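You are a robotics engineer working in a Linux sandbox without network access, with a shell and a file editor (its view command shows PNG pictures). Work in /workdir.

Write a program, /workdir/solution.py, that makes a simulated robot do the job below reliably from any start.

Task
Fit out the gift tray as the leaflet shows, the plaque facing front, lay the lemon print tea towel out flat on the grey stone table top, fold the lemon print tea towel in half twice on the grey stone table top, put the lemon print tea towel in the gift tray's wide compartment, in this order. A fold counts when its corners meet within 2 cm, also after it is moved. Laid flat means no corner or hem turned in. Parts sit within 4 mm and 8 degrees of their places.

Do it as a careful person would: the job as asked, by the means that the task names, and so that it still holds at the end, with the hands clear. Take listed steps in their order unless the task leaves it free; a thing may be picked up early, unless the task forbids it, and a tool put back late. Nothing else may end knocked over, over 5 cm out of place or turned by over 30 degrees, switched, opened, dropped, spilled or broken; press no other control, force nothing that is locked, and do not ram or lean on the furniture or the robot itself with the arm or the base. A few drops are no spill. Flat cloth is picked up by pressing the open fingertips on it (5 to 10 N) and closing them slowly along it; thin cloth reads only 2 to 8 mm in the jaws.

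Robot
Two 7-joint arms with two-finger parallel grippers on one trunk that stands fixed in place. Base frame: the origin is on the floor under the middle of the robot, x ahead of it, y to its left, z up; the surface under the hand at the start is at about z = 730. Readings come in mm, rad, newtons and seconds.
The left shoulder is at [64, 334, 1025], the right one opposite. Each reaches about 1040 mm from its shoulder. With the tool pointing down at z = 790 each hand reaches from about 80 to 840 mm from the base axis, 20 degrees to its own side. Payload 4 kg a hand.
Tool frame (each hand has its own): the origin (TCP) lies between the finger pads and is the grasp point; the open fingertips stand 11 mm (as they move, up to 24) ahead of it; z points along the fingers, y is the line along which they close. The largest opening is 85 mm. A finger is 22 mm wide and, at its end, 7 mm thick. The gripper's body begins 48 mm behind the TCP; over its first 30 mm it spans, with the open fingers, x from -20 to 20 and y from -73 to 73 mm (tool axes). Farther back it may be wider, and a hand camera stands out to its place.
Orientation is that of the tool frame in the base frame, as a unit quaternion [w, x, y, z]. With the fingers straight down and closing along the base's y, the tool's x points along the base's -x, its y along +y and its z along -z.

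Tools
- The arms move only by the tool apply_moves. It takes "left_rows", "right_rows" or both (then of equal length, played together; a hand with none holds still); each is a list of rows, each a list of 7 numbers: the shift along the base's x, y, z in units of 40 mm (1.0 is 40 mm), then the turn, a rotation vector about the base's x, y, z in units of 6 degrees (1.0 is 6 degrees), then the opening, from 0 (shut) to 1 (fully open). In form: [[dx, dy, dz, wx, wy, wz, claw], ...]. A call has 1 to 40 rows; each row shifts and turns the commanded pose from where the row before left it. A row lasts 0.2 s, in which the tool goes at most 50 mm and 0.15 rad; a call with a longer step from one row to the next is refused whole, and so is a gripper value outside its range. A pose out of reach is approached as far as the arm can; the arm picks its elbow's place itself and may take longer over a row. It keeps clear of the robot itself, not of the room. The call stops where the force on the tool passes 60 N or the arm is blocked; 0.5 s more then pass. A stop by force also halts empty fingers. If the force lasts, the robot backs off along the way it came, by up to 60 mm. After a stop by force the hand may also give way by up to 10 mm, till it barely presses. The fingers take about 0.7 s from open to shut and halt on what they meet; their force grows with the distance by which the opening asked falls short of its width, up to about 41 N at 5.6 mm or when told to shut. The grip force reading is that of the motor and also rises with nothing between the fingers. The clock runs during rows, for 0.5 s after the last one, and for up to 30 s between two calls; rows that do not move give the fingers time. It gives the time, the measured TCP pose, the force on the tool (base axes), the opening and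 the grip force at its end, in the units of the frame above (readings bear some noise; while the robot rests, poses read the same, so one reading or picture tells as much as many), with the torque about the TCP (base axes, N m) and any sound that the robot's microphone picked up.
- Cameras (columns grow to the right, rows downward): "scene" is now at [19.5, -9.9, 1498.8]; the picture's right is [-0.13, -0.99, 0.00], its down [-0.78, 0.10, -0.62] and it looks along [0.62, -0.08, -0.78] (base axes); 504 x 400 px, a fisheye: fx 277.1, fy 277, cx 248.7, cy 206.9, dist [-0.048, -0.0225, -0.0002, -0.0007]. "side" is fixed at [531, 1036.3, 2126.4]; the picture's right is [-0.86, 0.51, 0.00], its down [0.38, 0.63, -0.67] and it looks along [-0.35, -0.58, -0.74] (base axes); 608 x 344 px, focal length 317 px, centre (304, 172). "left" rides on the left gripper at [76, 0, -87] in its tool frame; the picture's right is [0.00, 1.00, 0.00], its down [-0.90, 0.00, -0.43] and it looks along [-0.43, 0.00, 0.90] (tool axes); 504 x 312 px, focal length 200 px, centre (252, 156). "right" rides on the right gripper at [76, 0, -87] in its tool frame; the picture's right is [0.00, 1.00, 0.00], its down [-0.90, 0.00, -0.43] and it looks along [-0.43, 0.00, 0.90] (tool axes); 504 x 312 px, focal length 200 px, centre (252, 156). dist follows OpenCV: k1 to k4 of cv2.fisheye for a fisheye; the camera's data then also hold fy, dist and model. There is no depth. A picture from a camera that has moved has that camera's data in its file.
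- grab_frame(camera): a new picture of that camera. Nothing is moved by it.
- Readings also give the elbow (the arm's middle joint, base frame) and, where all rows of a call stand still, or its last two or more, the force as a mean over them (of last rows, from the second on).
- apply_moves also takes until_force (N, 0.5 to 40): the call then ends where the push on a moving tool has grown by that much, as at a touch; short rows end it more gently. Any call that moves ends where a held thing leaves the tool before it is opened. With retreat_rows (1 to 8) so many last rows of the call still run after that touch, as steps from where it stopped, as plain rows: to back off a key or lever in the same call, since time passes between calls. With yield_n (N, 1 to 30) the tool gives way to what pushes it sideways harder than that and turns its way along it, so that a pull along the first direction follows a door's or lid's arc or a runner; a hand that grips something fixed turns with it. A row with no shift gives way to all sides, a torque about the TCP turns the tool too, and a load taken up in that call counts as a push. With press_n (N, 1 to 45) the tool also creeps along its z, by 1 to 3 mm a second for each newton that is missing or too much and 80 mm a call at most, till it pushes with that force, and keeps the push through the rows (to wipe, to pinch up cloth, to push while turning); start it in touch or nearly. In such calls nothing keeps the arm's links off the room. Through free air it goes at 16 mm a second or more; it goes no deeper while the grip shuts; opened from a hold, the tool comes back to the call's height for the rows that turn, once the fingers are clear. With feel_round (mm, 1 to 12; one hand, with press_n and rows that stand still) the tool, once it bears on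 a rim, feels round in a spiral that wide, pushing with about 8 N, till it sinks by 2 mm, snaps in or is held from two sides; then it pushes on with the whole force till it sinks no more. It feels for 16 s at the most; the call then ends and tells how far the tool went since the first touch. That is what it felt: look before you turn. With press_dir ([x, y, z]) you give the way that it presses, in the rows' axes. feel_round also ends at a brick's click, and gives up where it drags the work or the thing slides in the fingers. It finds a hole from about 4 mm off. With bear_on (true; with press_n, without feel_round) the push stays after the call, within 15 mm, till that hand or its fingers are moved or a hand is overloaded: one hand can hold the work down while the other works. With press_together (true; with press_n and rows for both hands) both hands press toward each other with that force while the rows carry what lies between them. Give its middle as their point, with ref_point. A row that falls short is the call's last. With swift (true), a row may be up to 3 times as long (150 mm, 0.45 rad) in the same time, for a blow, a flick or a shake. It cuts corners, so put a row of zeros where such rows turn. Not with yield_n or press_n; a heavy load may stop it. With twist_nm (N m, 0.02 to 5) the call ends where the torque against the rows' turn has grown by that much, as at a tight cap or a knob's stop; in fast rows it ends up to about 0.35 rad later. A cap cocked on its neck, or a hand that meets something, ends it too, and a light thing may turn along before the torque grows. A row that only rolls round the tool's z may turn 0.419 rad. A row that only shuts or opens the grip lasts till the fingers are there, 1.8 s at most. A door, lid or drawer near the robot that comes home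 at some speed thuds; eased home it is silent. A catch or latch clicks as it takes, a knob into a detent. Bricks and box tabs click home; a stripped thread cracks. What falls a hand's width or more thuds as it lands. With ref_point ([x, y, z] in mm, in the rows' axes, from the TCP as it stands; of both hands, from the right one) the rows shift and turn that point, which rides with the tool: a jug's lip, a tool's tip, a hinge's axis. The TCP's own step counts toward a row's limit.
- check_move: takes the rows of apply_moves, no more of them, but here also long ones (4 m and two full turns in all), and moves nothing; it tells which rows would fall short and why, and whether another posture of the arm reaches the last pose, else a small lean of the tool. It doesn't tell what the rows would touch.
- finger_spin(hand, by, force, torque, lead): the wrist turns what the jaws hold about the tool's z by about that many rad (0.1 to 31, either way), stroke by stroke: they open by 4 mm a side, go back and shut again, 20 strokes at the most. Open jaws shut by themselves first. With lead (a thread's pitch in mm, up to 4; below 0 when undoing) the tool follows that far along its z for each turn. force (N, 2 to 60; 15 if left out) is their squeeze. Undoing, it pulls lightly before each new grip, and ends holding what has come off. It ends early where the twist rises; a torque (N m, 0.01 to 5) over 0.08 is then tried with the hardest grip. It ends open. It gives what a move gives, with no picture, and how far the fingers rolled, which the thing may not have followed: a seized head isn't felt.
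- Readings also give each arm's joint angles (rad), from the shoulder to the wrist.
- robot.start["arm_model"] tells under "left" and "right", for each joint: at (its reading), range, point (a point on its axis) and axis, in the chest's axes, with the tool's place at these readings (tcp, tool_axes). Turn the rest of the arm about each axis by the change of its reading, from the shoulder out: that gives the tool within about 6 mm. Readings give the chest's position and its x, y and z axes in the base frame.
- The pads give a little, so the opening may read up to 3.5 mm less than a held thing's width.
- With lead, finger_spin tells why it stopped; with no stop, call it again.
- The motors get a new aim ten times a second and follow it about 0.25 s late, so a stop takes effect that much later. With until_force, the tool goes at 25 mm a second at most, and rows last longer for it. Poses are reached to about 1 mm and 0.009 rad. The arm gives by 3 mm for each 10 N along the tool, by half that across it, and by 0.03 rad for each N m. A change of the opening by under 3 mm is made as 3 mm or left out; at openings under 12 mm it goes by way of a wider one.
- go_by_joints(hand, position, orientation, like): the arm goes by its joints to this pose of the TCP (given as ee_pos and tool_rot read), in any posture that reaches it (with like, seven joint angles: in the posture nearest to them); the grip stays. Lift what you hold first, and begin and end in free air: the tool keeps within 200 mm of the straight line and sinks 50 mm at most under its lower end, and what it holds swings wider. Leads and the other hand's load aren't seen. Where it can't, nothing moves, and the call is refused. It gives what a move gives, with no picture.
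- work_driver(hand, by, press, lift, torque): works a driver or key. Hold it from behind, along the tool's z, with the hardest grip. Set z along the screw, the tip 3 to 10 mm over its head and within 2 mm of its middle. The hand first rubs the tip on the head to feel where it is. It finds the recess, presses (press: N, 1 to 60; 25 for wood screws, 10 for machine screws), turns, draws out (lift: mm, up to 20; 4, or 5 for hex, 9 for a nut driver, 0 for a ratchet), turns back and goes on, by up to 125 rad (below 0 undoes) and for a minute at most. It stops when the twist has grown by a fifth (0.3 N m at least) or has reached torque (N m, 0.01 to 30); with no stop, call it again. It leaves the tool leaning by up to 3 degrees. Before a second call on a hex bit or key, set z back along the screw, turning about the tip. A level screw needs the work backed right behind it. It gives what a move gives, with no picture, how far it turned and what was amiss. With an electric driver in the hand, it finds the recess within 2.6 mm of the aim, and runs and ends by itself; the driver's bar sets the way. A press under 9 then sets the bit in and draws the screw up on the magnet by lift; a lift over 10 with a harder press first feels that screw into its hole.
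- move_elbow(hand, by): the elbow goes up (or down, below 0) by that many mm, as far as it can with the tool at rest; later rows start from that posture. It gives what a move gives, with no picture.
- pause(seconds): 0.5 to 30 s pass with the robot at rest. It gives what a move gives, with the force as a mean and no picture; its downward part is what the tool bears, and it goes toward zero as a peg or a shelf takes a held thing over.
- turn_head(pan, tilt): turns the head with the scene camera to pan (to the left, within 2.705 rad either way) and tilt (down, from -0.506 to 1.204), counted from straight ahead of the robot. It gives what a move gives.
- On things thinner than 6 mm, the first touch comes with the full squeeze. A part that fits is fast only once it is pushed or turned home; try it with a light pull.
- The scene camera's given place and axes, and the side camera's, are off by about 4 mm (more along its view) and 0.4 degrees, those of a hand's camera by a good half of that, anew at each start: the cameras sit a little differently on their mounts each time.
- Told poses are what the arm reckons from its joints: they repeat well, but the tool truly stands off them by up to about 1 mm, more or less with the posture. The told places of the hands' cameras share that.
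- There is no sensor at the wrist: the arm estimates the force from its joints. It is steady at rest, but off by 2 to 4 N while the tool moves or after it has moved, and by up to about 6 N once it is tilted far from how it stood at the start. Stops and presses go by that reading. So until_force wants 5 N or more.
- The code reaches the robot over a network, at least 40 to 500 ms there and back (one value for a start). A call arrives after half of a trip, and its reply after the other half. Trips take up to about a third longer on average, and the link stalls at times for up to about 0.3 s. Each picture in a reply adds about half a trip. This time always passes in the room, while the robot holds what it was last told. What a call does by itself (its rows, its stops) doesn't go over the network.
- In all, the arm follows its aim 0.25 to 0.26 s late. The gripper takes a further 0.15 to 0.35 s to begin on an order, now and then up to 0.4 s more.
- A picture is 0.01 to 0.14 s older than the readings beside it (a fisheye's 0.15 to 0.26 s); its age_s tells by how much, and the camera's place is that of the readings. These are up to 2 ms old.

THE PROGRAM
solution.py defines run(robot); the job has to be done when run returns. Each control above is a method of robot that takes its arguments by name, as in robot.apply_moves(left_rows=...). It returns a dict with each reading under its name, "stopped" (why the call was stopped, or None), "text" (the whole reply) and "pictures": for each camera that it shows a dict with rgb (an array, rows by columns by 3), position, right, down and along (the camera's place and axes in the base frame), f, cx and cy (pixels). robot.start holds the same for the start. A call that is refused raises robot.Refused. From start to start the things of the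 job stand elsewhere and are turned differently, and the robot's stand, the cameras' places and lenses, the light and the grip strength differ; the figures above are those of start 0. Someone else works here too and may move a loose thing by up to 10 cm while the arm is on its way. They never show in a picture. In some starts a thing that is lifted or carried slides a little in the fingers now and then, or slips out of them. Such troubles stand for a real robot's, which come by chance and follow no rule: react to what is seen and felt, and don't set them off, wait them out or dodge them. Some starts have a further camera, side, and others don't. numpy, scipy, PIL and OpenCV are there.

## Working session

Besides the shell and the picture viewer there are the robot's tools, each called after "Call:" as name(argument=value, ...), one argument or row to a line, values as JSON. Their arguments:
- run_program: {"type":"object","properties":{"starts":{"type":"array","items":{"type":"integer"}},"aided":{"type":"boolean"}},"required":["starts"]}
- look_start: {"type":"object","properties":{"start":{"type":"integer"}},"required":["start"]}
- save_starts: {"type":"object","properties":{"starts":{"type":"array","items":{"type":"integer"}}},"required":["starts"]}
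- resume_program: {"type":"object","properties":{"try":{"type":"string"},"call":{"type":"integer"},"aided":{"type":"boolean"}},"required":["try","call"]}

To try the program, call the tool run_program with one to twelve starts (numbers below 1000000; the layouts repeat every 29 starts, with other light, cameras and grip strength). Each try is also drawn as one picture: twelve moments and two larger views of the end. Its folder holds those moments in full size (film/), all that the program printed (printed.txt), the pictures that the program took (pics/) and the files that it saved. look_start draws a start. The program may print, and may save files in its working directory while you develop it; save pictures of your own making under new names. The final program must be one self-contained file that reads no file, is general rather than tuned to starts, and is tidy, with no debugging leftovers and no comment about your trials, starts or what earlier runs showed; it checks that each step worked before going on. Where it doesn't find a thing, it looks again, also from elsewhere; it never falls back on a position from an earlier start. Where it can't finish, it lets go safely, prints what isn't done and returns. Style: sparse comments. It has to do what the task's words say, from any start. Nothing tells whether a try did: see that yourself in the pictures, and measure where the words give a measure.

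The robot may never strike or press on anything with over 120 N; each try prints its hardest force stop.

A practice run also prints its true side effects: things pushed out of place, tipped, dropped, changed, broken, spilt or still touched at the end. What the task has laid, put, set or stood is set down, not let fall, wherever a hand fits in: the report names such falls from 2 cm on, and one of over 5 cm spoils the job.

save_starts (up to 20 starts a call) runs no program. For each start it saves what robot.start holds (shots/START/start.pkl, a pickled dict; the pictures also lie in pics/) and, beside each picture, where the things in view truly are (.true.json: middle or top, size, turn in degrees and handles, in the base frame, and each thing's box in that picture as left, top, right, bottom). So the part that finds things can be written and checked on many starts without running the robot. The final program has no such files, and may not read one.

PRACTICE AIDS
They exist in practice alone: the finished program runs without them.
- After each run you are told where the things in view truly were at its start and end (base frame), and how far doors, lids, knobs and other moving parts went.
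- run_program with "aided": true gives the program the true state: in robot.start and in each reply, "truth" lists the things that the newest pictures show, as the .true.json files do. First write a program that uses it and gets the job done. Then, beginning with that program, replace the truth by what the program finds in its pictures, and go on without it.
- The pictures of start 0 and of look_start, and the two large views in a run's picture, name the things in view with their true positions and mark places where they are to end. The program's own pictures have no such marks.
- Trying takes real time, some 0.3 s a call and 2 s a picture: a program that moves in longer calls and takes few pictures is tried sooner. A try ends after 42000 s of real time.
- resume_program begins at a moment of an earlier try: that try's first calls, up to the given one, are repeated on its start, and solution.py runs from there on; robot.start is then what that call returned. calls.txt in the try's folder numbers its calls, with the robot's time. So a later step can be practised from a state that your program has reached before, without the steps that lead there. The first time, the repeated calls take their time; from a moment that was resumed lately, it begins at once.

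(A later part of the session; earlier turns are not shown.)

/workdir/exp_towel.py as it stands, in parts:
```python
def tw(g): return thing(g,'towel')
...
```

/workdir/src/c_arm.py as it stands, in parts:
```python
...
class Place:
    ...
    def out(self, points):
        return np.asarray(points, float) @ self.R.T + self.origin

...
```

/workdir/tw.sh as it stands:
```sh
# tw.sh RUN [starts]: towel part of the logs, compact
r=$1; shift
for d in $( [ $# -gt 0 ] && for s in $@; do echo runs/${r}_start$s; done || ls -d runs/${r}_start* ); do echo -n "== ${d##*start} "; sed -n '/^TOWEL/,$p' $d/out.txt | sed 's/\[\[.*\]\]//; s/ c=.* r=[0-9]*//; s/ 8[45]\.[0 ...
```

```bash
cd /workdir && ./tw.sh 070 145 146 147 | cut -c1-3500
```

```text
== 145 S1 0.33 n=0 0.32| lay flap 0 span 215 yaw 90| p 4.1 7.5|S2 0.55 n=2 0.54| lay flap 0 span 301 yaw 90| p 2.7 2.7|S3 0.66 n=1 0.66| lay flap 0 span 285 yaw -90| p 4.1 4.4|S4 0.59 n=2 0.57| lay flap 0 span 366 yaw 0| p 3.1 2.7|S5 0.88 n=2 0.85| lay flap 55 span 418 yaw -180| p 2.7 2.7|S6 0.78 n=3 0.76| lay flap 56 span 205 yaw -90| p 2.7 4.4|S7 0.69 n=1 0.68| lay flap 54 span 359 yaw -180| p 4.4 3.7|S8 0.64 n=3 0.63| lay flap 55 span 417 yaw 0| p 2.0 2.7|S9 0.83 n=3 0.82| lay flap 56 span 420 yaw -180| p 2.7 3.1|S10 0.81 n=3 0.81| lay flap 55 span 214 yaw -90| p 3.1 2.7|S11 0.88 n=4 [303,385,306,395] [5,1,4,3] 0.87| smooth 61 375|S12 1.00 n=4 [306,447,303,441] [3,0,4,3] 0.98| p 2.7 2.7|S13 0.52 n=2 0.51|FOLD1 True [225,319,226,319] 0.98 [8,16,304,310,313,320] 17.0 c=404| edge c=410 [8,17,305,312,313,320] 3.7 68.3| carried c=412 [8,17,306,313,313,320] 3.7 68.3| traced c=418 [8,29,302,308,310,317] 3.7 2.0|S14 0.49 n=2 0.49|FOLD1 False [203,307,232,319] 0.95 [8,21,309,310,315,317] 24.0 c=426| put_down Trouble: the corners of the fold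 do not meet|S15 0.49 n=2 0.49| lay flap 56 span 284 yaw -90| p 3.1 3.7| carried c=439 [22,235,252,316,323,334] 2.7 2.7| carried c=443 [16,229,243,303,316,327] 2.7 2.7|S16 0.38 n=1 0.38| lay flap 58 span 282 yaw -90| p 5.4 4.1| carried c=460 [25,245,250,277,306,326] 3.7 4.8| carried c=464 [26,254,267,286,304,327] 3.7 4.8|S17 0.36 n=3 0.36| lay flap 0 span 282 yaw 90| p 8.2 4.1| carried c=483 [35,242,273,293,315,335] 4.1 7.5| carried c=487 [31,230,258,286,316,335] 4.1 7.5|S18 0.39 n=3 0.38| loosen| pinch 2.7| carried c=502 [90,134,225,236,248,263] 2.4 85.3|S19 0.36 n=0 0.36| lay flap 0 span 335 yaw 0| p 4.1 2.7| carried c=519 [90,135,237,300,302,365] 2.7 4.1| carried c=522 [113,167,260,318,365,415] 2.7 4.1| carried c=525 [80,120,226,268,342,388] 2.7 4.4|S20 0.35 n=0 0.33| lay flap 0 span 330 yaw 0| p 2.4 6.8| carried c=541 [60,169,307,321,340,361] 3.1 2.4| carried c=544 [64,165,321,323,372,378] 3.1 2.4| carried c=548 [58,179,337,352,376,406] 3.7 2.4|S21 0.50 n=1 0.5| lay flap 0 span 332 yaw 0| p 2.7 3.1| carried c=563 [209,240,356,402,407,474] 3.1 2.7| carried c=566 [200,241,391,415,430,482] 3.1 2.7| carried c=570 [181,242,389,431,449,497] 3.1 2.7|S22 0.80 n=1 0.79| lay flap 0 span 402 yaw 0| p 2.7 2.7| carried c=585 [235,239,444,448,502,507] 2.7 2.7| carried c=588 [235,238,445,457,508,511] 2.7 2.7| carried c=591 [232,237,452,457,509,514] 2.7 2.7|S23 0.86 n=2 0.86| lay flap 55 span 417 yaw -180| p 2.7 2.7| carried c=607 [202,204,450,451,492,496] 2.7 2.7| carried c=611 [239,242,448,456,511,513] 2.7 2.7|S24 0.77 n=4 [241,454,232,442] [6,2,2,5] 0.77| smooth 76 216|S25 0.92 n=4 [269,453,255,440] [3,2,-504,2] hem=0.88 0.94| lay flap 54 span 250 yaw -90| p 2.4 2.7| carried c=642 [274,307,347,386,458,475] 2.7 2.4| carried c=645 [300,308,349,387,467,485] 2.7 2.4| carried c=649 [300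,315,367,372,469,492] 2.7 2.4|S26 0.87 n=4 [307,379,312,384] [6,1,3,0] 0.86| smooth 68 370|S27 1.01 n=4 [306,442,309,446] [2,0,2,5] 1.0| p 2.7 2.7| carried c=680 [9,23,303,307,309,314] 2.7 2.7| carried c=684 [6,12,310,313,316,320] 2.7 2.7|S28 0.51 n=2 0.5|FOLD1 True [219,317,223,319] 0.98 [5,11,311,313,316,319] 17.0 c=691| edge c=697 [5,12,311,313,317,320] 4.8 68.0| carried c=699 [5,12,311,313,317,320] 4.8 68.0| traced c=705 [5,5,306,306,309,309] 4.8 2.7|S29l a=0.49 n=1 0.49 84.7 2.7| edge c=712 [2,4,301,301,301,301] 3.7 2.7| carried c=718 [2,4,46,47,48,50] 1.7 2.7| opened c=720 [2,9,45,45,54,54] 25.8 25.5|S30 0.27 n=1 0.27|FOLD2 True [232
== 146 S1 0.35 n=1 0.34| lay flap 0 span 216 yaw 90| p 2.7 3.6|S2 0.67 n=1 0.67| lay flap 93 span 356 yaw -180| p 2.7 2.7|S3 0.41 n=1 0.42| lay flap 0 span 395 yaw 0| p 2.7 13.7|S4 0.61 n=1 0.6| loosen| pinch 3.1|S5 0.37 n=1 0.37| lay flap 0 span 325 yaw 0| p 2.1 4.0| put_down Slipped: a thing slips out of the fingers|S6 0.18 n=0 0.19| lay flap 0 span 146 yaw 90| p 12.4 3.6| put_down Trouble: the arms do not get through with the towel: out of reach| put_down Trouble: the hand does not get to [ 506. 342. 1053.]| put_down Trouble: the hand does not get to [ 506. 342. 1053.]| put_down Trouble: the hand does not get to [ 506. 342. 1053.]| put_down Trouble: the hand does not get to [ 506. 342. 1053.]| put_down Trouble: the hand does not get to [ 506. 342. 1053.]| put_down Trouble: the hand does not get to [ 506. 342. 1053.]|FAILED Trouble('the folds do not come out neat')| put_down Trouble: the folds do not come out neat|^^^^^^^^^^^^^^^^^^^^^^^^^|<run_path>.Trouble: the hand does not get to [746. 180. 797.]||
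== 147 S1 0.33 n=0 0.31| lay flap 0 span 224 yaw -90| p 2.7 3.7|S2 0.47 n=2 0.45| lay flap 0 span 332 yaw 0| p 3.1 6.1|S3 0.87 n=3 0.86| lay flap 56 span 406 yaw -180| p 2.7 3.7|S4 0.76 n=4 [243,448,229,434] [4,3,3,3] 0.75| smooth 81 212|S5 0.97 n=4 [268,441,303,449] [2,4,3,3] 0.97| smooth 43 265|S6 1.01 n=4 [307,442,306,443] [4,2,4,4] 0.99| p 3.1 3.1|S7 0.53 n=2 0.52|FOLD1 True [230,319,227,325] 0.98 [15,17,300,313,313,326] 15.0 c=294| edge c=300 [16,17,301,314,314,327] 11.2 68.3| carried c=302 [16,17,299,311,312,324] 10.9 68.3| traced c=308 [16,21,299,309,312,323] 10.9 3.7|S8l a=0.50 n=1 0.51 85.3 3.7| edge c=315 [15,21,296,306,309,319] 4.4 3.1| carried c=321 [14,17,22,24,25,29] 3.7 2.7| opened c=323 [15,16,38,39,45,48] 27.9 25.5|S9 0.28 n=1 0.28|FOLD2 False [232,161,238,171] 0.96 [12,15,19,21,22,36] 26.0 c=333| put_down Trouble: the corners of the fold do not meet|S10 0.28 n=1 0.28| lay flap 0 span 196 yaw 90| p 3.7 6.5| carried c=347 [10,67,75,253,256,263] 6.1 3.1| put_down Slipped: a thing slips out of the fingers|S11 0.15 n=0 0.16| loosen| pinch 6.5| carried c=365 [50,65,89,109,118,136] 3.7 85.3|S12 0.25 n=2 0.24| lay flap 0 span 192 yaw 90| p 3.7 4.1| carried c=381 [30,85,86,148,205,220] 4.1 3.1| carried c=384 [75,225,238,249,279,301] 3.7 3.1| carried c=388 [70,225,230,277,277,286] 3.7 2.7|S13 0.46 n=1 0.45| lay flap 0 span 281 yaw 90| p 3.1 9.5| carried c=407 [176,233,317,339,370,400] 2.4 2.7| carried c=411 [153,237,367,398,400,453] 2.7 2.7|S14 0.60 n=1 0.59| lay flap 56 span 360 yaw 0| p 3.7 3.1| carried c=431 [201,245,381,436,461,467] 2.7 3.1| carried c=434 [201,249,433,451,490,500] 2.7 3.1| carried c=438 [233,237,426,455,484,513] 2.7 3.1|S15 0.76 n=4 [235,435,226,451] [3,5,7,1] 0.75| smooth 82 216|S16 0.95 n=4 [254,441,293,446] [2,1,4,2] 0.93| smooth 58 268|S17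 1.00 n=4 [300,440,303,443] [2,0,5,2] 0.99| p 3.1 3.1| put_down Trouble: the arms do not get through with the towel: out of reach|S18 0.27 n=0 0.26| lay flap 0 span 263 yaw 90| p 6.8 6.5| carried c=503 [16,90,202,210,276,281] 6.5 6.1| carried c=506 [13,75,226,233,278,282] 6.5 6.5| carried c=510 [25,73,238,249,306,315] 5.1 4.8|S19 0.41 n=1 0.4| lay flap 55 span 280 yaw 90| p 4.1 7.1| carried c=530 [22,100,231,235,295,298] 2.4 3.1| carried c=534 [8,98,235,239,312,318] 2.4 3.1|S20 0.44 n=1 0.43| lay flap 57 span 275 yaw -90| p 3.7 8.2| carried c=553 [40,106,199,221,291,313] 2.4 3.7| carried c=557 [27,109,208,233,284,307] 2.7 3.1|S21 0.37 n=0 0.37| loosen| pinch 4.4| carried c=575 [132,189,189,301,307,438] 4.1 85.3|S22 0.51 n=2 0.51| lay flap 0 span 286 yaw 90| p 2.7 3.1| carried c=593 [244,246,304,366,399,475] 2.7 2.7| carried c=597 [243,249,300,403,453,478] 3.1 2.7|S23 0.71 n=2 0.7| lay flap 56 span 407 yaw 0| p 4.4 3.1| carried c=618 [201,238,440,444,486,500] 2.7 1.7| carried c=621 [205,236,439,446,489,499] 2.7 1.7| carried c=625 [228,267,419,454,487,515] 2.7 1.7|S24 0.81 n=4 [257,430,226,449] [2,7,5,4] hem=0.99 0.8| smooth 82 230|S25 0.98 n=4 [284,426,303,444] [3,8,5,2] 0.96| smooth 23 280|S26 1.00 n=4 [303,440,300,443] [3,2,5,4] 0.98| p 3.7 3.7| carried c=675 [21,62,292,306,308,324] 2.7 2.4| carried c=679 [11,12,304,313,314,324] 2.7 2.4|S27 0.52 n=2 0.52|FOLD1 True [223,319,226,326] 0.98 [12,14,300,311,314,324] 18.0 c=688| edge c=694 [12,14,302,312,315,326] 4.1 67.7| carried c=696 [13,13,302,313,314,326] 4.1 67.7| traced c=702 [10,13,297,305,309,317] 4.1 2.7|S28l a=0.49 n=1 0.51 84.7 2.7| edge c=709 [10,12,292,300,304,312] 6.5 2.7| carried c=715 [12,12,35,42,42,47] 2.0
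```

```bash
cd /workdir && cat src/d_motion.py; sed -n 85,161p src/a_rig.py
```

```text
class Mover(Rig):
    """Moves that mind the arms' reach and the room."""

    def __init__(self, robot):
        super().__init__(robot)
        self.arm = {h: Arm(h, robot.start) for h in HANDS}
        self.table = None
        self.solids = {}
        self.load = {}

    def floor(self):
        return self.table.origin[2]

    def room(self, points, only=None):
        """How far these points of the table lie from the named things, or from all and the table's front edge."""
        gaps = [distance(points) for name in only or self.solids if name != "arm" for distance in self.solids.get(name, [])]
        return np.min(gaps + [self.table.into(points)[..., 0] + 1000 * bool(only)], axis=0)

    def clearance(self, h, p, R, opening, skip=(), load=None):
        points, radii = self.arm[h].balls(p, R, opening)
        if load is not None:
            points, radii = np.vstack([points, load @ R.T + p]), np.r_[radii, np.zeros(len(load))]
        gaps = [(distance(points) - radii).min() for name, group in self.solids.items() if name not in skip
                for distance in group]
        return min(gaps, default=100.0)

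    def apart(self, poses):
        (a, ra), (b, rb) = (self.arm[h].balls(*poses[h], 50) for h in HANDS)
        return float((np.linalg.norm(a[:, None] - b[None], axis=-1) - ra[:, None] - rb[None]).min())

    def cost(self, h, p, R, opening, skip=(), rises=(0,), room=12.0):
        """Infinite for a pose out of reach or in collision; small for an easy one with room around it."""
        strain = max(self.arm[h].strain(p + rise * UP, R) for rise in rises)
        if strain >= 1:
            return np.inf
        gap = min(self.clearance(h, p + rise * UP, R, opening, skip) for rise in rises)
        return np.inf if gap < 1 else strain ** 2 + 3 * max(0, 1 - gap / room) ** 2

    def there(self, h, p, R, mm=6.0, degrees=3.0):
        return norm(self.pos(h) - p) < mm and np.degrees(norm(rotvec(R @ self.rot(h).T))) < degrees

    def raise_elbow(self, h, slack=60.0):
        p, R = self.pose(h)
        top = self.arm[h].elbow(p - HAND_LENGTH * R[:, 2])
        elbow = np.array(self.now[h + "_elbow"])
        if norm(top - elbow) > slack:
            self.call("move_elbow", hand=h, by=float(max(top[2] - elbow[2], 0) + 10))

    def wake(self):
        """Turns both wrists toward the middle of their range and raises the elbows."""
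        axes = {h: self.robot.start["arm_model"][h]["axis"][6] for h in HANDS}
        self.move({h: [(None, turn(axes[h], -np.degrees(self.joints(h)[6]) / 2) @ self.rot(h))] for h in HANDS})
        for h in HANDS:
            self.raise_elbow(h)

    def unwind(self, h):
        """Brings a wrist that has rolled over back to its usual side."""
        joints = self.joints(h)
        if abs(joints[4]) < 1.9:
            return
        u, v, z = self.table.into(self.pos(h))
        self.aim[h] = self.pose(h)
        self.move({h: [(self.table.out([u, v, max(z, 200)]), None), (self.table.out([min(u, 300), max(v, -250), max(z, 200)]), None)]})
        p = self.table.out([200, 250 if h == "left" else -120, 300])
        R = tool(self.arm[h].azimuth(p))
        x, y, z, w = Rotation.from_matrix(R).as_quat()
        try:
            self.call("go_by_joints", hand=h, position=p.tolist(), orientation=[w, x, y, z], like=list(self.robot.start[h + "_joint angles"]))
        except self.robot.Refused:
            raise Trouble(f"the {h} wrist cannot be turned back") from None
        self.aim[h] = self.pose(h)

    def route(self, h, p, R, height):
        p0, R0 = self.aim[h]
        a, b = (at(p0, max(p0[2], height)), R0), (at(p, max(p[2], height)), R)
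        fine, kept = self.arm[h].between(a, b) + [b], [a]
        for pose, (q, S) in zip(fine, fine[1:]):
            if norm(q - kept[-1][0]) > 44 or np.degrees(norm(rotvec(S @ kept[-1][1].T))) > 7.9:
                kept.append(pose)
        return [a] + [self.dodged(h, *pose) for pose in kept[1:]] + [b, (np.asarray(p, float), R)]

    def dodged(self, h, p, R):
        """A pose on the way, shifted off the wall and the leaflet as far as is needed."""
        low = [name for name in self.solids if name not in ("room", "leaflet")]
        for shift in sorted(((u, v, 0) for u in range(-120, 61, 20) for v in range(0, 221, 20)), key=norm):
            q = p + self.table.R @ shift
            if self.clearance(h, q, R, JAW, low, self.load.get(h)) > 18 and (not any(shift) or self.arm[h].strain(q, R) < 1):
                return q, R
        return p, R

    def stages(self, h, way):
        """The elbow drifts sideways as the hand turns, so near a wall the way is cut into short stages."""
        stages, turned = [[]], 0.0
        for (_, before, *_), pose in zip(way[:1] + way, way):
            elbow = self.arm[h].elbow(pose[0] - HAND_LENGTH * pose[1][:, 2])
            turned += np.degrees(norm(rotvec(pose[1] @ before.T)))
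            if turned > max(20, (self.room(elbow, ["room"]) - 60) / 1.5):
                stages, turned = stages + [[]], 0.0
            stages[-1].append(pose)
        return stages

    def travel(self, h, p, R, height=0.0, opening=None, step=45.0):
        """Goes to a pose by way of the given height."""
        for attempt in range(3):
            self.unwind(h)
            claw = self.claw[h] if opening is None else opening / JAW
            way = [(q, S, claw) for q, S in self.route(h, p, R, height)]
            for k, stage in enumerate(self.stages(h, [way[0][:2]] + way[1:])):
                if k:
                    self.raise_elbow(h, 25)
                stopped = self.move({h: stage}, step=step)
                if stopped:
                    break
            if self.there(h, p, R):
                return self.raise_elbow(h, 25 if self.room(np.array(self.now[h + "_elbow"]), ["room"]) < 170 else 60)
            self.aim[h] = self.pose(h)
            back = unit(at(self.arm[h].shoulder + [420, 0, 0] - self.pos(h), 0))
            self.go(h, self.pos(h) + 25 * back + [0, 0, 20 if self.pos(h)[2] < 1000 else -20])
            self.raise_elbow(h)
        raise Trouble(f"the {h} hand does not get to {np.round(p)}")

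    def touch(self, h, p, force=6.0):
        """Moves toward p till something is met; tells whether it was."""
        return bool(self.go(h, p, until_force=force))

    def view_pose(self, h, target, distance, yaws=None, pitch=15.0):
        """A pose whose camera has the target in the part of the picture that the fingers leave free."""
        arm, best = self.arm[h], (np.inf, None)
        base = arm.azimuth(target)
        for rank, yaw in enumerate(base + np.arange(-150, 151, 30) if yaws is None else yaws):
            for extra in (0, -15, 15, 30, 45):
                R = tool(yaw, pitch + extra)
                p = target - distance * (R @ unit([-0.22, 0, 1])) - R @ CAMERA_AT
                cost = self.cost(h, p, R, JAW, room=35) + abs(extra) / 25
                cost += np.degrees(norm(rotvec(R @ self.aim[h][1].T))) / 250 if yaws is None else rank / 10
                best = min(best, (cost, (p, R)), key=lambda b: b[0])
        if best[1] is None:
            raise Trouble(f"no view of {np.round(target)} for the {h} hand")
        return best[1]

    def look(self, h, target, distance, yaws=None, pitch=15.0):
        p, R = self.view_pose(h, np.asarray(target, float), distance, yaws, pitch)
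        self.travel(h, p, R, min(p[2], 880), None if h in self.load else JAW)
        return self.frame(h)

    def park(self, h, wide=20):
        arm = self.arm[h]
        u, v, z = self.table.into(at(arm.shoulder + 420 * direction(wide if h == "left" else -wide), 1080))
        p = self.table.out([u, max(v, -440), z])
        self.travel(h, p, tool(arm.azimuth(p)), 880)
        self.reply = reply
        return reply

    def pos(self, h):
        return np.array(self.now[h + "_ee_pos"], float)

    def rot(self, h):
        w, x, y, z = self.now[h + "_tool_rot"]
        return Rotation.from_quat([x, y, z, w]).as_matrix()

    def pose(self, h):
        return self.pos(h), self.rot(h)

    def width(self, h):
        return float(self.now[h + "_gripper_width"])

    def force(self, h):
        return np.array(self.now[h + "_contact_force"], float)

    def joints(self, h):
        return np.array(self.now[h + "_joint angles"], float)

    def play(self, tracks, **options):
        """Plays equally long lists of (position, rotation, claw), one entry a row."""
        n = len(next(iter(tracks.values())))
        for i in range(0, n, 40):
            rows = {}
            for h, track in tracks.items():
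                p0, R0 = self.aim[h]
                rows[h + "_rows"] = []
                for p, R, claw in track[i:i + 40]:
                    row = [*((p - p0) / 40), *(np.degrees(rotvec(R @ R0.T)) / 6), np.clip(claw, 0, 1)]
                    rows[h + "_rows"].append([round(float(v), 5) for v in row])
                    p0, R0 = p, R
                self.aim[h], self.claw[h] = (p0, R0), claw
            reply = self.call("apply_moves", **rows, **options)
            stopped, short = reply["stopped"], "out of reach" in reply["text"]
            if short and not all(self.there(h, *self.aim[h], 10, 5) for h in tracks):
                stopped = stopped or "out of reach"
            if stopped or short or "press_n" in options:
                for h in tracks:
                    self.aim[h] = self.pose(h)
            if stopped and "left the tool" in stopped:
                raise Slipped("a thing slips out of the fingers")
            if stopped:
                return stopped
        return None

    def move(self, goals, step=45.0, swing=8.0, **options):
        """Moves one or both hands through equally many waypoints (position, rotation[, claw])."""
        tracks = {h: [] for h in goals}
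        last = {h: (*self.aim[h], self.claw[h]) for h in goals}
        for k in range(len(next(iter(goals.values())))):
            legs, n = {}, 1
            for h, way in goals.items():
                p0, R0, c0 = last[h]
                p = p0 if way[k][0] is None else np.asarray(way[k][0], float)
                R = R0 if way[k][1] is None else way[k][1]
                c = way[k][2] if len(way[k]) > 2 else c0
                w = rotvec(R @ R0.T)
                n = max(n, int(np.ceil(norm(p - p0) / step)), int(np.ceil(np.degrees(norm(w)) / swing)))
                legs[h], last[h] = (p0, R0, p, w, c), (p, R, c)
            for h, (p0, R0, p, w, c) in legs.items():
                for t in np.arange(1, n + 1) / n:
                    tracks[h].append((p0 + t * (p - p0), Rotation.from_rotvec(t * w).as_matrix() @ R0, c))
        return self.play(tracks, **options)

    def go(self, h, p=None, R=None, claw=None, **options):
        return self.move({h: [(p, R, self.claw[h] if claw is None else claw)]}, **options)

    def grip(self, hands, opening, rows=1, **options):
        hands = [hands] if isinstance(hands, str) else hands
        return self.play({h: [(*self.aim[h], c) for c in np.linspace(self.claw[h], opening / JAW, rows + 1)[1:]]
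                          for h in hands}, **options)

    def frame(self, camera):
        return self.call("grab_frame", camera=camera)["pictures"][camera]
```

```bash
cd /workdir && cat src/c_arm.py; sed -n 70,86p src/a_rig.py
```

```text
UPPER_ARM, FOREARM, HAND_LENGTH = 421.0, 314.0, 310.0


class Place:
    """A frame: an origin, a heading, and how far its z is tilted toward that heading."""

    def __init__(self, origin, yaw, tilt=0.0, R=None):
        self.origin = np.array(origin, float)
        self.R = Rotation.from_euler("ZY", [yaw, tilt], degrees=True).as_matrix() if R is None else R
        self.yaw = float(wrap(heading(self.R[:, 1]) - 90))
        self.tilt = float(np.degrees(np.arccos(np.clip(self.R[2, 2], -1, 1))))

    def inner(self, point, yaw=0.0):
        return Place(self.out(point), self.yaw + yaw)

    def moved(self, change):
        """Shifted along and turned about the base's axes (mm, degrees)."""
        return Place(self.origin + change[:3], 0, R=cv2.Rodrigues(np.radians(change[3:]))[0] @ self.R)

    def out(self, points):
        return np.asarray(points, float) @ self.R.T + self.origin

    def into(self, points):
        return (np.asarray(points, float) - self.origin) @ self.R


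def box(place, low, high):
    """Signed distance to a box given in a frame."""
    middle, half = (np.add(low, high)) / 2, (np.subtract(high, low)) / 2

    def distance(points):
        d = np.abs(place.into(points) - middle) - half
        return np.linalg.norm(np.maximum(d, 0), axis=-1) + np.minimum(d.max(-1), 0)
    return distance


def easel(place, low, high, lean):
    """A box whose face toward -y leans back."""
    block, normal = box(place, low, high), turn([1, 0, 0], -lean) @ [0, -1, 0]
    return lambda points: np.maximum(block(points), (place.into(points) - [0, low[1], 0]) @ normal)


def post(foot, radius, height):
    """Signed distance to an upright cylinder."""
    def distance(points):
        d = points - foot
        d = np.stack([np.hypot(d[..., 0], d[..., 1]) - radius, d[..., 2] - height], -1)
        return np.linalg.norm(np.maximum(d, 0), axis=-1) + np.minimum(d.max(-1), 0)
    return distance


def spheres(middles, radii):
    """Signed distance to a set of spheres."""
    return lambda points: (np.linalg.norm(points[..., None, :] - middles, axis=-1) - radii).min(-1)


def tip_ahead(opening):
    return 11 + 13.5 * np.sqrt(max(1 - (opening / JAW) ** 2.2, 0))


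def hand_balls(opening):
    """Spheres (x, y, z, radius) that cover a hand, in its tool frame."""
    w, tip = opening / 2, tip_ahead(opening)
    half = [(x, w + 3.5, tip - z, 3.5) for x in (-7.5, 0, 7.5) for z in (3.5, 11, 19)]
    half += [(x, w + 7, tip - 30, 7) for x in (-6, 6)] + [(x, w + 10, tip - 45, 12) for x in (-7, 7)]
    knuckle = 52 + opening * 0.11
    half += [(x, (w + 10 + knuckle) / 2, tip - 60, 12) for x in (-8, 8)]
    half += [(x, y, z, 12) for x in (-8, 8) for y in (knuckle, 30) for z in (-60, -78)] + [(58, 26, -160, 20)]
    balls = half + [(x, -y, z, r) for x, y, z, r in half]
    balls += [(0, 0, -66, 18), (0, 0, -105, 39), (0, 0, -135, 40), (78, 0, -100, 22), (55, 0, -115, 18)]
    return np.array(balls + [(0, 0, z, 48) for z in (-170, -205, -240, -275, -310)])


def split(R):
    """The yaw of the camera side and the lean, as a level rotation vector."""
    axis = np.cross(-UP, R[:, 2])
    lean = unit(axis) * np.arctan2(norm(axis), -R[2, 2])
    return heading(Rotation.from_rotvec(-lean).apply(R[:, 0])), lean


def joined(yaw, lean):
    return Rotation.from_rotvec(lean).as_matrix() @ tool(yaw)


class Arm:
    """What one arm can reach with its elbow up."""

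    def __init__(self, hand, start):
        points = np.array(start["arm_model"][hand]["point"]) + start["chest position"]
        self.hand, self.shoulder = hand, at(points[0], points[1][2])

    def azimuth(self, p):
        return heading(p - self.shoulder)

    def elbow(self, wrist):
        line = wrist - self.shoulder
        d = np.clip(np.linalg.norm(line, axis=-1, keepdims=True), 120, UPPER_ARM + FOREARM - 0.1)
        along = (d * d + UPPER_ARM ** 2 - FOREARM ** 2) / (2 * d)
        line = unit(line)
        return self.shoulder + along * line + np.sqrt(UPPER_ARM ** 2 - along ** 2) * unit(UP - line * line[..., 2:])

    def strain(self, p, R):
        """0 for an easy pose; from 1 on, a joint is too near its end. Takes arrays of poses too."""
        angle = lambda a, b: np.degrees(np.arccos(np.clip((a * b).sum(-1), -1, 1)))
        wrist = p - HAND_LENGTH * R[..., 2]
        out = wrist - self.shoulder
        fore, side = unit(wrist - self.elbow(wrist)), unit(np.cross(UP, out))
        hinge = unit(np.cross(fore, R[..., 2]) + 0.1 * side)
        hinge = hinge * np.where((hinge * side).sum(-1, keepdims=True) > 0, 1, -1)
        d, radius = np.linalg.norm(out, axis=-1), np.linalg.norm(out[..., :2], axis=-1)
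        inward = -SIDE[self.hand] * np.degrees(np.arctan2(out[..., 1], out[..., 0]))
        return np.max([0 * d, (d - 685) / 35, (315 - d) / 45, (220 - radius) / 70, (inward - 68) / 14, (angle(fore, R[..., 2]) - 95) / 14,
                       (angle(-hinge, R[..., 1]) - 135) / 28, (angle(hinge, side) - 55) / 35], axis=0)

    def balls(self, p, R, opening):
        hand = hand_balls(opening)
        wrist = p - HAND_LENGTH * R[:, 2]
        elbow = self.elbow(wrist)
        links = np.vstack([np.linspace(wrist, elbow, 6)[1:], np.linspace(elbow, self.shoulder, 7)[1:]])
        return np.vstack([hand[:, :3] @ R.T + p, links]), np.r_[hand[:, 3], np.full(len(links), 55.0)]

    def eased(self, point, R, ahead=0.0, axis=None, most=76):
        """The pose that puts a point this far ahead of the TCP in its place, leant from R no more than is needed."""
        axis = direction(self.azimuth(point) - 90) if axis is None else axis
        leans = np.arange(-most, most + 1, 2.0)
        Rs = Rotation.from_rotvec(np.radians(leans)[:, None] * axis).as_matrix() @ R
        ps = point - ahead * Rs[..., 2]
        k = np.argmin(np.maximum(self.strain(ps, Rs), 0.5) + np.abs(leans) / 2000)
        return ps[k], Rs[k]

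    def bend(self, p, R):
        """Above 0 where the hand is bent down from the forearm."""
        wrist = p - HAND_LENGTH * R[:, 2]
        return np.cross(unit(wrist - self.elbow(wrist)), R[:, 2]) @ direction(self.azimuth(wrist) + 90)

    def between(self, a, b):
        """Poses between a and b that keep the wrist off the shoulder, and its joints off their ends."""
        ends = []
        for p, R in (a, b):
            wrist = p - HAND_LENGTH * R[:, 2]
            yaw, lean = split(turn(UP, -self.azimuth(wrist)) @ R)
            ends.append(np.r_[wrist[:2] - self.shoulder[:2], p[2], lean[:2], yaw, min(norm((wrist - self.shoulder)[:2]), 360)])
        poses = self.through(ends)
        if len({self.bend(*pose) > 0 for pose in [a, b] + poses}) > 1:
            upright = np.array([1, 1, 1, 0, 1, 1, 1])
            poses = self.through([ends[0], ends[0] * upright, ends[1] * upright, ends[1]])
        return poses

    def through(self, states):
        """Poses through states of wrist x and y, height, sideways and forward lean, yaw, and least radius of the wrist."""
        poses = []
        for a, b in zip(states, states[1:]):
            n = int(max(norm((b - a)[:3]) / 10, norm((b - a)[3:5]) / 0.03, abs(b - a)[5] / 2)) + 1
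            for x, y, z, sideways, forward, yaw, least in np.linspace(a, b, n, endpoint=False):
                R = turn(UP, heading((x, y))) @ joined(yaw, (sideways, forward, 0))
                wrist = self.shoulder + unit((x, y, 0)) * max(np.hypot(x, y), least)
                poses.append((at(wrist + HAND_LENGTH * R[:, 2], z), R))
        return poses[1:]
    return turn(UP, yaw) @ turn([0, 1, 0], -pitch) @ turn([1, 0, 0], roll) @ down


class Rig:
    """The robot, with its newest readings and the poses that were last commanded."""

    def __init__(self, robot):
        self.robot = robot
        self.now = dict(robot.start)
        self.aim = {h: self.pose(h) for h in HANDS}
        self.claw = {h: float(np.clip(self.width(h) / JAW, 0, 1)) for h in HANDS}

    def call(self, name, **args):
        reply = getattr(self.robot, name)(**args)
        self.now.update(reply)
        self.reply = reply
        return reply
```

```bash
cd /workdir && cat > tw.sh <<'EOF'
# tw.sh RUN [starts]: towel part of the logs, compact
r=$1; shift
for d in $( [ $# -gt 0 ] && for s in $@; do echo runs/${r}_start$s; done || ls -d runs/${r}_start* ); do echo -n "== ${d##*start} "; sed -n "/^${FROM:-TOWEL}/,\$p" $d/out.txt | sed '/^S[0-9]/s/\[\[.*\]\]//; s/ c=.* r=[0-9]*//; s/ 8[45]\.[0-9] 8[45]\.[0-9]//; s/^\(S[0-9]*\)r a=/\1 /; s/\(hem=[0-9.]*\|n=[0-3]\) [01]\.[0-9]*$/\1/; s/ hem=1.00//; s/ cost [-0-9.]*//; s/ left / /; s/ swing [-0-9]*//; s/\/[0-9]*//g; s/, /,/g; s/lay flap /f/; s/ span / /; s/ yaw / /; s/\.0\([],]\)/\1/g; s/put_down \(Trouble\|Slipped\): \(the\|a\)/PD/' | cut -c1-150 | grep -v '^  !\|^TOWEL\|stretched\|^   pinch\|^   carried\|^  File\|^    [a-z~^ ]' | tr '\n' '|' | sed 's/  */ /g'; echo; done
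EOF
FROM=S30 ./tw.sh 070 145; FROM=S28 ./tw.sh 070 147; ./tw.sh 070 149 150 151
```

```text
== 145 S30 0.27 n=1 0.27|FOLD2 True [232,158,235,162] 0.98 [1,13,16,18,22,22] [[-59,-111,13],[-63,-111,1],[-78,-103,5],[-77,-103,4]] 21.0 c=730|S31 0.27 n=1 0.27|FOLD2 True [232,159,234,161] 0.98 [1,13,16,18,22,22] 21.0 c=735|recess [[2,inf],[inf,inf],[inf,13],[13,-2]]| slid tray seen [2,-2.5,2.1] 358 95 F 6 |S32 0.27 n=1 0.27|FOLD2 True [228,159,236,160] 0.98 [2,14,17,17,23,23] 21.0 c=761|before c=763 [2,14] 23 [[-117,61,14],[-116,66,1],[-107,80,5],[-107,79,3]] [[21,99,57],[-168,-11,253]] 68.3 85.3|shut c=768 [2,11] 24 [[-109,66,11],[-107,70,1],[-95,85,5],[-95,84,3]] [[20,99,57],[101,59,0]] 68.3 3.1|traced c=775 [4,19] 88 [[-112,-8,17],[-112,68,20],[-94,77,27],[-111,72,21]] [[-83,55,10],[93,59,4]] 4.8 3.1|carried c=779 226 [[-123,-64,32],[-10,-111,221],[-19,-93,230],[-14,-110,224]] [[0,-81,210],[-1,95,210]] 4.1 3.1|carried c=781 55 [[-123,-63,26],[-104,-112,41],[-113,-94,50],[-108,-111,43]] [[-96,-81,30],[-96,94,30]] 4.1 3.1| tray [1.1,0.3,0.1] [0,0,0]|TRAY True [18,19,29,31,45,54] [[-130,-61,7],[-108,-110,8],[-131,-90,10],[-124,-105,16]] 64.0 moved [0,0,0] c=788| slid tray seen [0.8,0.4,0.2] 358 -96 F 2 | slid tray seen [0.7,0.3,-0] 210 -97 F 3 | slid tray seen [0.3,0.1,0] 168 -98 F 4 | slid tray seen [0.5,0.4,0.2] 158 -99 F 3 | slid tray seen [1.2,0.6,0.3] 154 -100 F 3 | slid tray seen [0.8,0.5,0.6] 152 -102 F 4 | tidy|<run_path>.Trouble: the tray does not slide to its place||
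== 147 S28l a=0.49 n=1 0.51 84.7 2.7| edge c=709 [10,12,292,300,304,312] 6.5 2.7| opened c=717 [6,12,36,40,43,46] 26.5 25.8| held [33,32] s [24,188] 213 slid [[-91,-1],[1,-65]]|S29 0.27 n=1 0.27|FOLD2 True [230,162,235,158] 0.97 [4,7,8,9,12,12] [[-85,-107,3],[-74,-105,1],[-84,-99,5],[-81,-102,4]] 31.0 c=727|S30 0.27 n=1 0.27|FOLD2 True [231,162,234,157] 0.97 [4,7,8,9,12,12] 31.0 c=732|recess [[5,inf],[inf,inf],[inf,7],[1,5]]| slid tray seen [0.9,0.3,0.9] 358 44 F 4 |S31 0.27 n=1 0.27|FOLD2 True [230,162,235,159] 0.98 [2,7,8,9,12,12] 31.0 c=757|before c=759 [2,7] 12 [[-115,80,3],[-115,69,1],[-108,77,5],[-110,75,5]] [[22,103,56],[-156,0,254]] 68.0 85.3|shut c=764 [3,7] 14 [[-94,91,3],[-97,77,1],[-88,87,5],[-90,85,4]] [[22,103,56],[102,64,1]] 68.0 4.4|traced c=771 [3,6] 28 [[-99,82,25],[-111,66,10],[-93,79,26],[-95,78,24]] [[-80,58,9],[94,64,5]] 5.4 4.4|carried c=775 28 [[-20,-99,227],[-6,-111,210],[-17,-93,229],[-17,-94,226]] [[1,-79,208],[0,95,210]] 4.4 4.4|carried c=777 29 [[-114,-100,49],[-101,-111,31],[-111,-93,51],[-110,-95,48]] [[-94,-79,29],[-95,95,30]] 4.4 4.4| tray [0.1,0.1,0.6] [0,0,0]|TRAY True [2,6,8,24,24,24] [[-134,-95,8],[-114,-108,7],[-130,-90,11],[-131,-90,9]] 51.0 moved [0,0,0] c=784| slid tray seen [0.5,0.2,0.6] 355 -44 F 6 |,**options)|<run_path>.Slipped: a thing slips out of the fingers||
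== 149  slid board seen [0.4,0.3,0.2] 442 0 F 3 |S1 0.36 n=0 0.33| f66 227 90|S2 0.50 n=2 0.5| f0 252 90|S3 0.87 n=2 0.85| f56 362 0|S4 0.85 n=4 [239,410,285,447] [5,7,-1,3] 0.86| smooth 67 240|S5 0.98 n=4 [309,423,297,442] [5,4,0,3] 0.97| smooth 24 413|S6 1.00 n=4 [308,447,302,442] [5,3,3,4] 0.99| PD arms do not get through with the towel: out of reach|S7 0.54 n=5 0.53| f55 281 -90| PD fingers get no hold on the towel|S8 0.52 n=5 0.53| f54 275 90|S9 0.86 n=4 [304,388,298,378] [3,3,3,3] 0.85| smooth 67 363|S10 1.01 n=4 [306,439,313,448] [3,4,3,1] 1.0| PD arms do not get through with the towel: out of reach|S11 0.22 n=1 0.22| f0 258 90| PD fingers get no hold on the towel|S12 0.25 n=2 0.25| f0 267 90|S13 0.31 n=1 0.32| f0 260 90|S14 0.33 n=0 0.33| f0 261 90|S15 0.51 n=2 0.51| f0 359 0| PD thing slips out of the fingers|S16 0.22 n=0 0.23| f0 189 90|S17 0.37 n=1 0.37| loosen|S18 0.36 n=1 0.36| f0 310 90|S19 0.54 n=2 0.54| f0 253 90|S20 0.91 n=2 0.89| f55 279 -90|S21 0.85 n=2 0.83| f54 347 0|S22 0.77 n=4 [226,452,214,444] [3,9,7,3] 0.76| smooth 94 219|S23 0.98 n=4 [286,444,290,438] [4,-1,9,2] 0.97| smooth 26 295|S24 0.99 n=4 [303,438,292,436] [4,0,8,3] hem=0.99 0.98| PD arms do not get through with the towel: out of reach|S25 0.62 n=4 [301,279,289,268] [4,-1,6,3] 0.61| smooth 156 301| PD hands do not reach the towel together|S26 0.62 n=4 [300,279,289,268] [4,1,7,3] 0.61| smooth 155 301| PD hands do not reach the towel together|S27 0.62 n=4 [300,279,289,268] [3,0,7,3] 0.61| smooth 155 301| PD hands do not reach the towel together|S28 0.62 n=4 [300,276,288,270] [4,1,8,4] 0.61| smooth 154 301| PD hands do not reach the towel together|S29 0.62 n=4 [300,259,307,269] [4,0,8,2] 0.61| f55 276 90|S30 0.87 n=3 0.86| f54 349 -180|S31 0.80 n=4 [254,432,232,435] [-2,1,6,1] 0.78| smooth 77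 226|S32 0.98 n=4 [286,431,296,440] [2,1,5,5] 0.96| smooth 26 291|S33 0.98 n=4 [300,430,301,433] [1,1,7,4] 0.96| PD arms do not get through with the towel: out of reach|S34 0.24 n=2 0.24| f0 281 90| PD thing slips out of the fingers|S35 0.16 n=0 0.15|FAILED Late()| put_down Late|^^^^^^^^^^^^^^^^^^^^^|<run_path>.Trouble: the right hand does not get to [ 379. -796. 1029.]||
== 150  slid board seen [3,-3,0.4] 448 22 F 2 |S1 0.30 n=0 0.28| f0 222 90|S2 0.46 n=1 0.48| f0 288 90|S3 0.60 n=2 0.6| f0 380 0| PD towel slips out of the fingers|S4 0.25 n=0 0.25| f0 210 90|S5 0.41 n=2 0.41| loosen|S6 0.35 n=0 0.35| f0 322 90|S7 0.32 n=0 0.33| f0 275 90|S8 0.52 n=1 0.51| f54 345 0| PD fingers get no hold on the towel|S9 0.51 n=1 0.51| f0 340 0|S10 0.76 n=2 0.75| f57 413 -180|S11 0.76 n=4 [232,450,242,418] [3,2,5,3] 0.75| smooth 78 215|S12 0.98 n=4 [298,446,244,459] [2,3,4,-5] 0.96| smooth 69 276|S13 0.99 n=4 [304,444,312,422] [3,2,5,4] 0.98| smooth 24 424|S14 1.00 n=4 [309,447,312,422] [1,2,3,4] 1.0| smooth 25 427|S15 0.99 n=3 0.98| f54 414 0|S16 0.85 n=2 0.84| f55 415 -180|S17 0.75 n=4 [235,447,207,456] [4,2,2,0] 0.75| smooth 105 214|S18 0.96 n=4 [262,446,308,428] [0,2,1,6] 0.95| smooth 50 251|S19 1.00 n=4 [305,446,306,427] [4,2,3,7] 0.99|S20 0.51 n=2 0.51|FOLD1 True [225,316,225,317] 0.97 [9,11,304,312,313,321] 16.0 c=490| edge c=497 [9,11,306,312,315,321] 6.6 68.2| traced c=505 [4,9,302,306,308,312] 6.6 3.5|S21l a=0.49 n=2 0.5 85.0 3.1| edge c=512 [4,6,298,301,303,306] 2.3 3.1| opened c=520 [4,6,36,38,38,40] 26.1 26.5| held [32,25] s [22,196] 222 slid [[35,13],[10,-4]]|S22 0.24 n=1 0.26|FOLD2 False [227,136,219,164] 0.91 [2,5,8,9,10,10] [[-79,-100,8],[-79,-99,6],[-88,-98,4],[-84,-94,2]] 41.0 c=528| PD corners of the fold do not meet|S23 0.24 n=1 0.26| f0 202 90|S24 0.30 n=0 0.32| f0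 208 90|S25 0.39 n=1 0.39| f0 264 90|S26 0.44 n=2 0.45| f84 243 -90|S27 0.33 n=3 0.33| f0 259 90|S28 0.93 n=2 0.92| f54 272 -90|S29 0.85 n=4 [307,363,310,378] [3,4,9,6] 0.84| smooth 78 356|S30 1.00 n=4 [312,450,290,432] [0,2,9,3] 0.98| smooth 16 291|S31 1.00 n=4 [311,432,307,432] [1,2,10,1] 0.98|S32 0.49 n=2 0.51|FOLD1 False [208,288,222,317] 0.95 [11,26,294,304,305,314] 13.0 c=741| PD corners of the fold do not meet|S33 0.49 n=2 0.51|FAILED Late()| put_down Late| slid board seen [1.3,-5,0.4] 439 -23 F 3 |HOME r=5155 [31,57,95,119,122,144] [[-351,-305,-729],[-493,-283,-729],[-373,-292,-712],[-452,-244,-729]]|
== 151  slid board seen [1.2,0.7,-0.4] 433 2 F 3 |S1 0.30 n=0 0.3| f0 210 90|S2 0.46 n=2 0.45| f0 259 90|S3 0.63 n=2 0.65| f65 221 90|S4 0.81 n=3 0.8| f54 279 -90|S5 0.85 n=4 [307,377,306,377] [3,4,3,2] 0.84| smooth 70 358|S6 1.02 n=4 [309,448,309,448] [1,4,3,2] 1.0|S7 0.49 n=2 0.52|FOLD1 False [220,291,192,323] 0.94 [8,10,307,314,315,322] 16.0 c=317| PD corners of the fold do not meet|S8 0.51 n=2 0.52| f55 288 -90|S9 0.44 n=3 0.45| f54 286 -90|S10 0.43 n=3 0.43| f56 211 90| PD thing slips out of the fingers|S11 0.20 n=0 0.2| loosen|S12 0.24 n=1 0.23| f0 229 90|S13 0.36 n=0 0.38| f0 236 -90|S14 0.54 n=1 0.54| f56 346 0|S15 0.77 n=2 0.77| f55 416 -180|S16 0.77 n=3 0.77| f53 212 90|S17 0.85 n=3 0.84| f55 284 90|S18 0.78 n=4 [292,386,301,312] [5,5,2,0] 0.78| smooth 134 316|S19 0.99 n=3 0.99| f56 415 0|S20 0.75 n=3 0.73| f54 202 90|S21 0.84 n=4 [306,383,296,376] [3,5,3,2] 0.84| smooth 70 358|S22 1.00 n=4 [308,432,309,447] [4,4,-2,3] 1.0| smooth 16 419|S23 1.01 n=4 [306,447,307,446] [3,6,1,3] 1.0|S24 0.51 n=2 0.51|FOLD1 True [228,317,227,317] 0.98 [5,5,311,313,316,318] 17.0 c=638| edge c=644 [4,5,313,315,316,318] 7.7 67.8| traced c=652 [5,6,304,308,309,313] 7.0 2.9|S25l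 a=0.51 n=1 0.5 85.1 2.9| edge c=659 [6,7,303,307,307,311] 3.2 2.6| opened c=667 [5,6,40,41,43,44] 26.2 25.9| held [34,28] s [23,196] 224 slid [[-10,-3],[11,-1]]|S26 0.25 n=1 0.26|FOLD2 False [203,163,231,163] 0.94 [5,11,12,13,13,15] [[-78,-109,13],[-67,-111,13],[-77,-111,1],[-73,-115,2]] 26.0 c=675| PD corners of the fold do not meet|S27 0.26 n=1 0.26| f0 197 -90|S28 0.53 n=3 0.53| f55 238 -90|S29 0.88 n=3 0.88| f54 362 -180|S30 0.77 n=4 [232,451,235,434] [1,3,3,3] 0.77| smooth 80 221|S31 0.95 n=4 [284,448,264,438] [0,2,3,2] 0.94| smooth 47 293|S32 0.99 n=4 [298,452,306,433] [1,-1,3,6] 0.97|S33 0.51 n=2 0.51|FOLD1 True [226,315,222,319] 0.98 [10,34,289,295,313,319] 16.0 c=804| edge c=810 [9,34,290,296,315,321] 3.8 67.8| traced c=818 [5,34,285,286,310,312] 3.8 3.2|S34l a=0.50 n=1 0.5 85.1 3.2| edge c=825 [5,31,284,286,306,308] 3.5 3.2| opened c=833 [24,31,43,51,51,68] 25.6 25.9| held [35,35] s [21,198] 222 slid [[0,-2],[7,-65]]|S35 0.26 n=1 0.27|FOLD2 True [232,159,222,161] 0.98 [31,36,42,65,74,85] [[9,-103,9],[-60,-100,36],[-75,-117,1],[-55,-93,1]] 36.0 c=841|S36 0.26 n=1 0.27|FOLD2 True [233,159,218,161] 0.98 [31,36,42,65,74,85] 36.0 c=844|recess [[3,inf],[inf,inf],[inf,-2],[29,3]]|S37 0.26 n=1 0.27|FOLD2 True [229,159,223,161] 0.99 [31,40,47,65,70,84] 40.0 c=853|before c=855 [31,40] 84 [[-108,-7,9],[-98,55,40],[-114,77,1],[-92,55,1]] [[10,100,57],[-58,-19,250]] 67.8 85.1|shut c=859 [33,36] 87 [[-107,-8,9],[-100,62,35],[-113,78,1],[-88,56,1]] [[10,101,57],[92,65,1]] 67.8 3.5|traced c=866 [13,18] 84 [[-110,-12,8],[-112,-3,23],[-115,8,29],[-101,71,5]] [[-79,54,8],[84,65,5]] 1.9 3.5|S38 0.25 n=1 0.25|FOLD2 True [235,147,204,159] 0.94 [13,19,31,72,81,87] 35.0 c=873|before c=874 [13,19] 87 [[-110,-12,8],[-110,-3,24],[-113,9,30],[-111,75,1]] [[-7,99,57],[-59,-19,253]] 68.5 85.1|shut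 c=878 [14,18] 88 [[-105,-9,8],[-107,0,23],[-110,12,29],[-97,78,1]] [[-8,99,57],[73,62,7]] 68.5 4.5|traced c=885 [13,14] 80 [[-107,-8,8],[-108,-2,21],[-111,9,27],[-102,70,27]] [[-76,51,9],[66,62,12]] 1.9 3.8|S39 0.23 n=1 0.23|FOLD2 False [235,128,189,163] 0.87 [14,17,29,73,82,88] 47.0 c=893|FAILED Trouble('the corners of the fold do not meet')| PD corners of the fold do not meet| slid board seen [1.5,-1,0.2] 425 -3 F 3 |HOME r=6000 [10,14,23,69,75,79] [[-611,-0,8],[-614,2,17],[-622,4,28],[-675,44,9]]|
```

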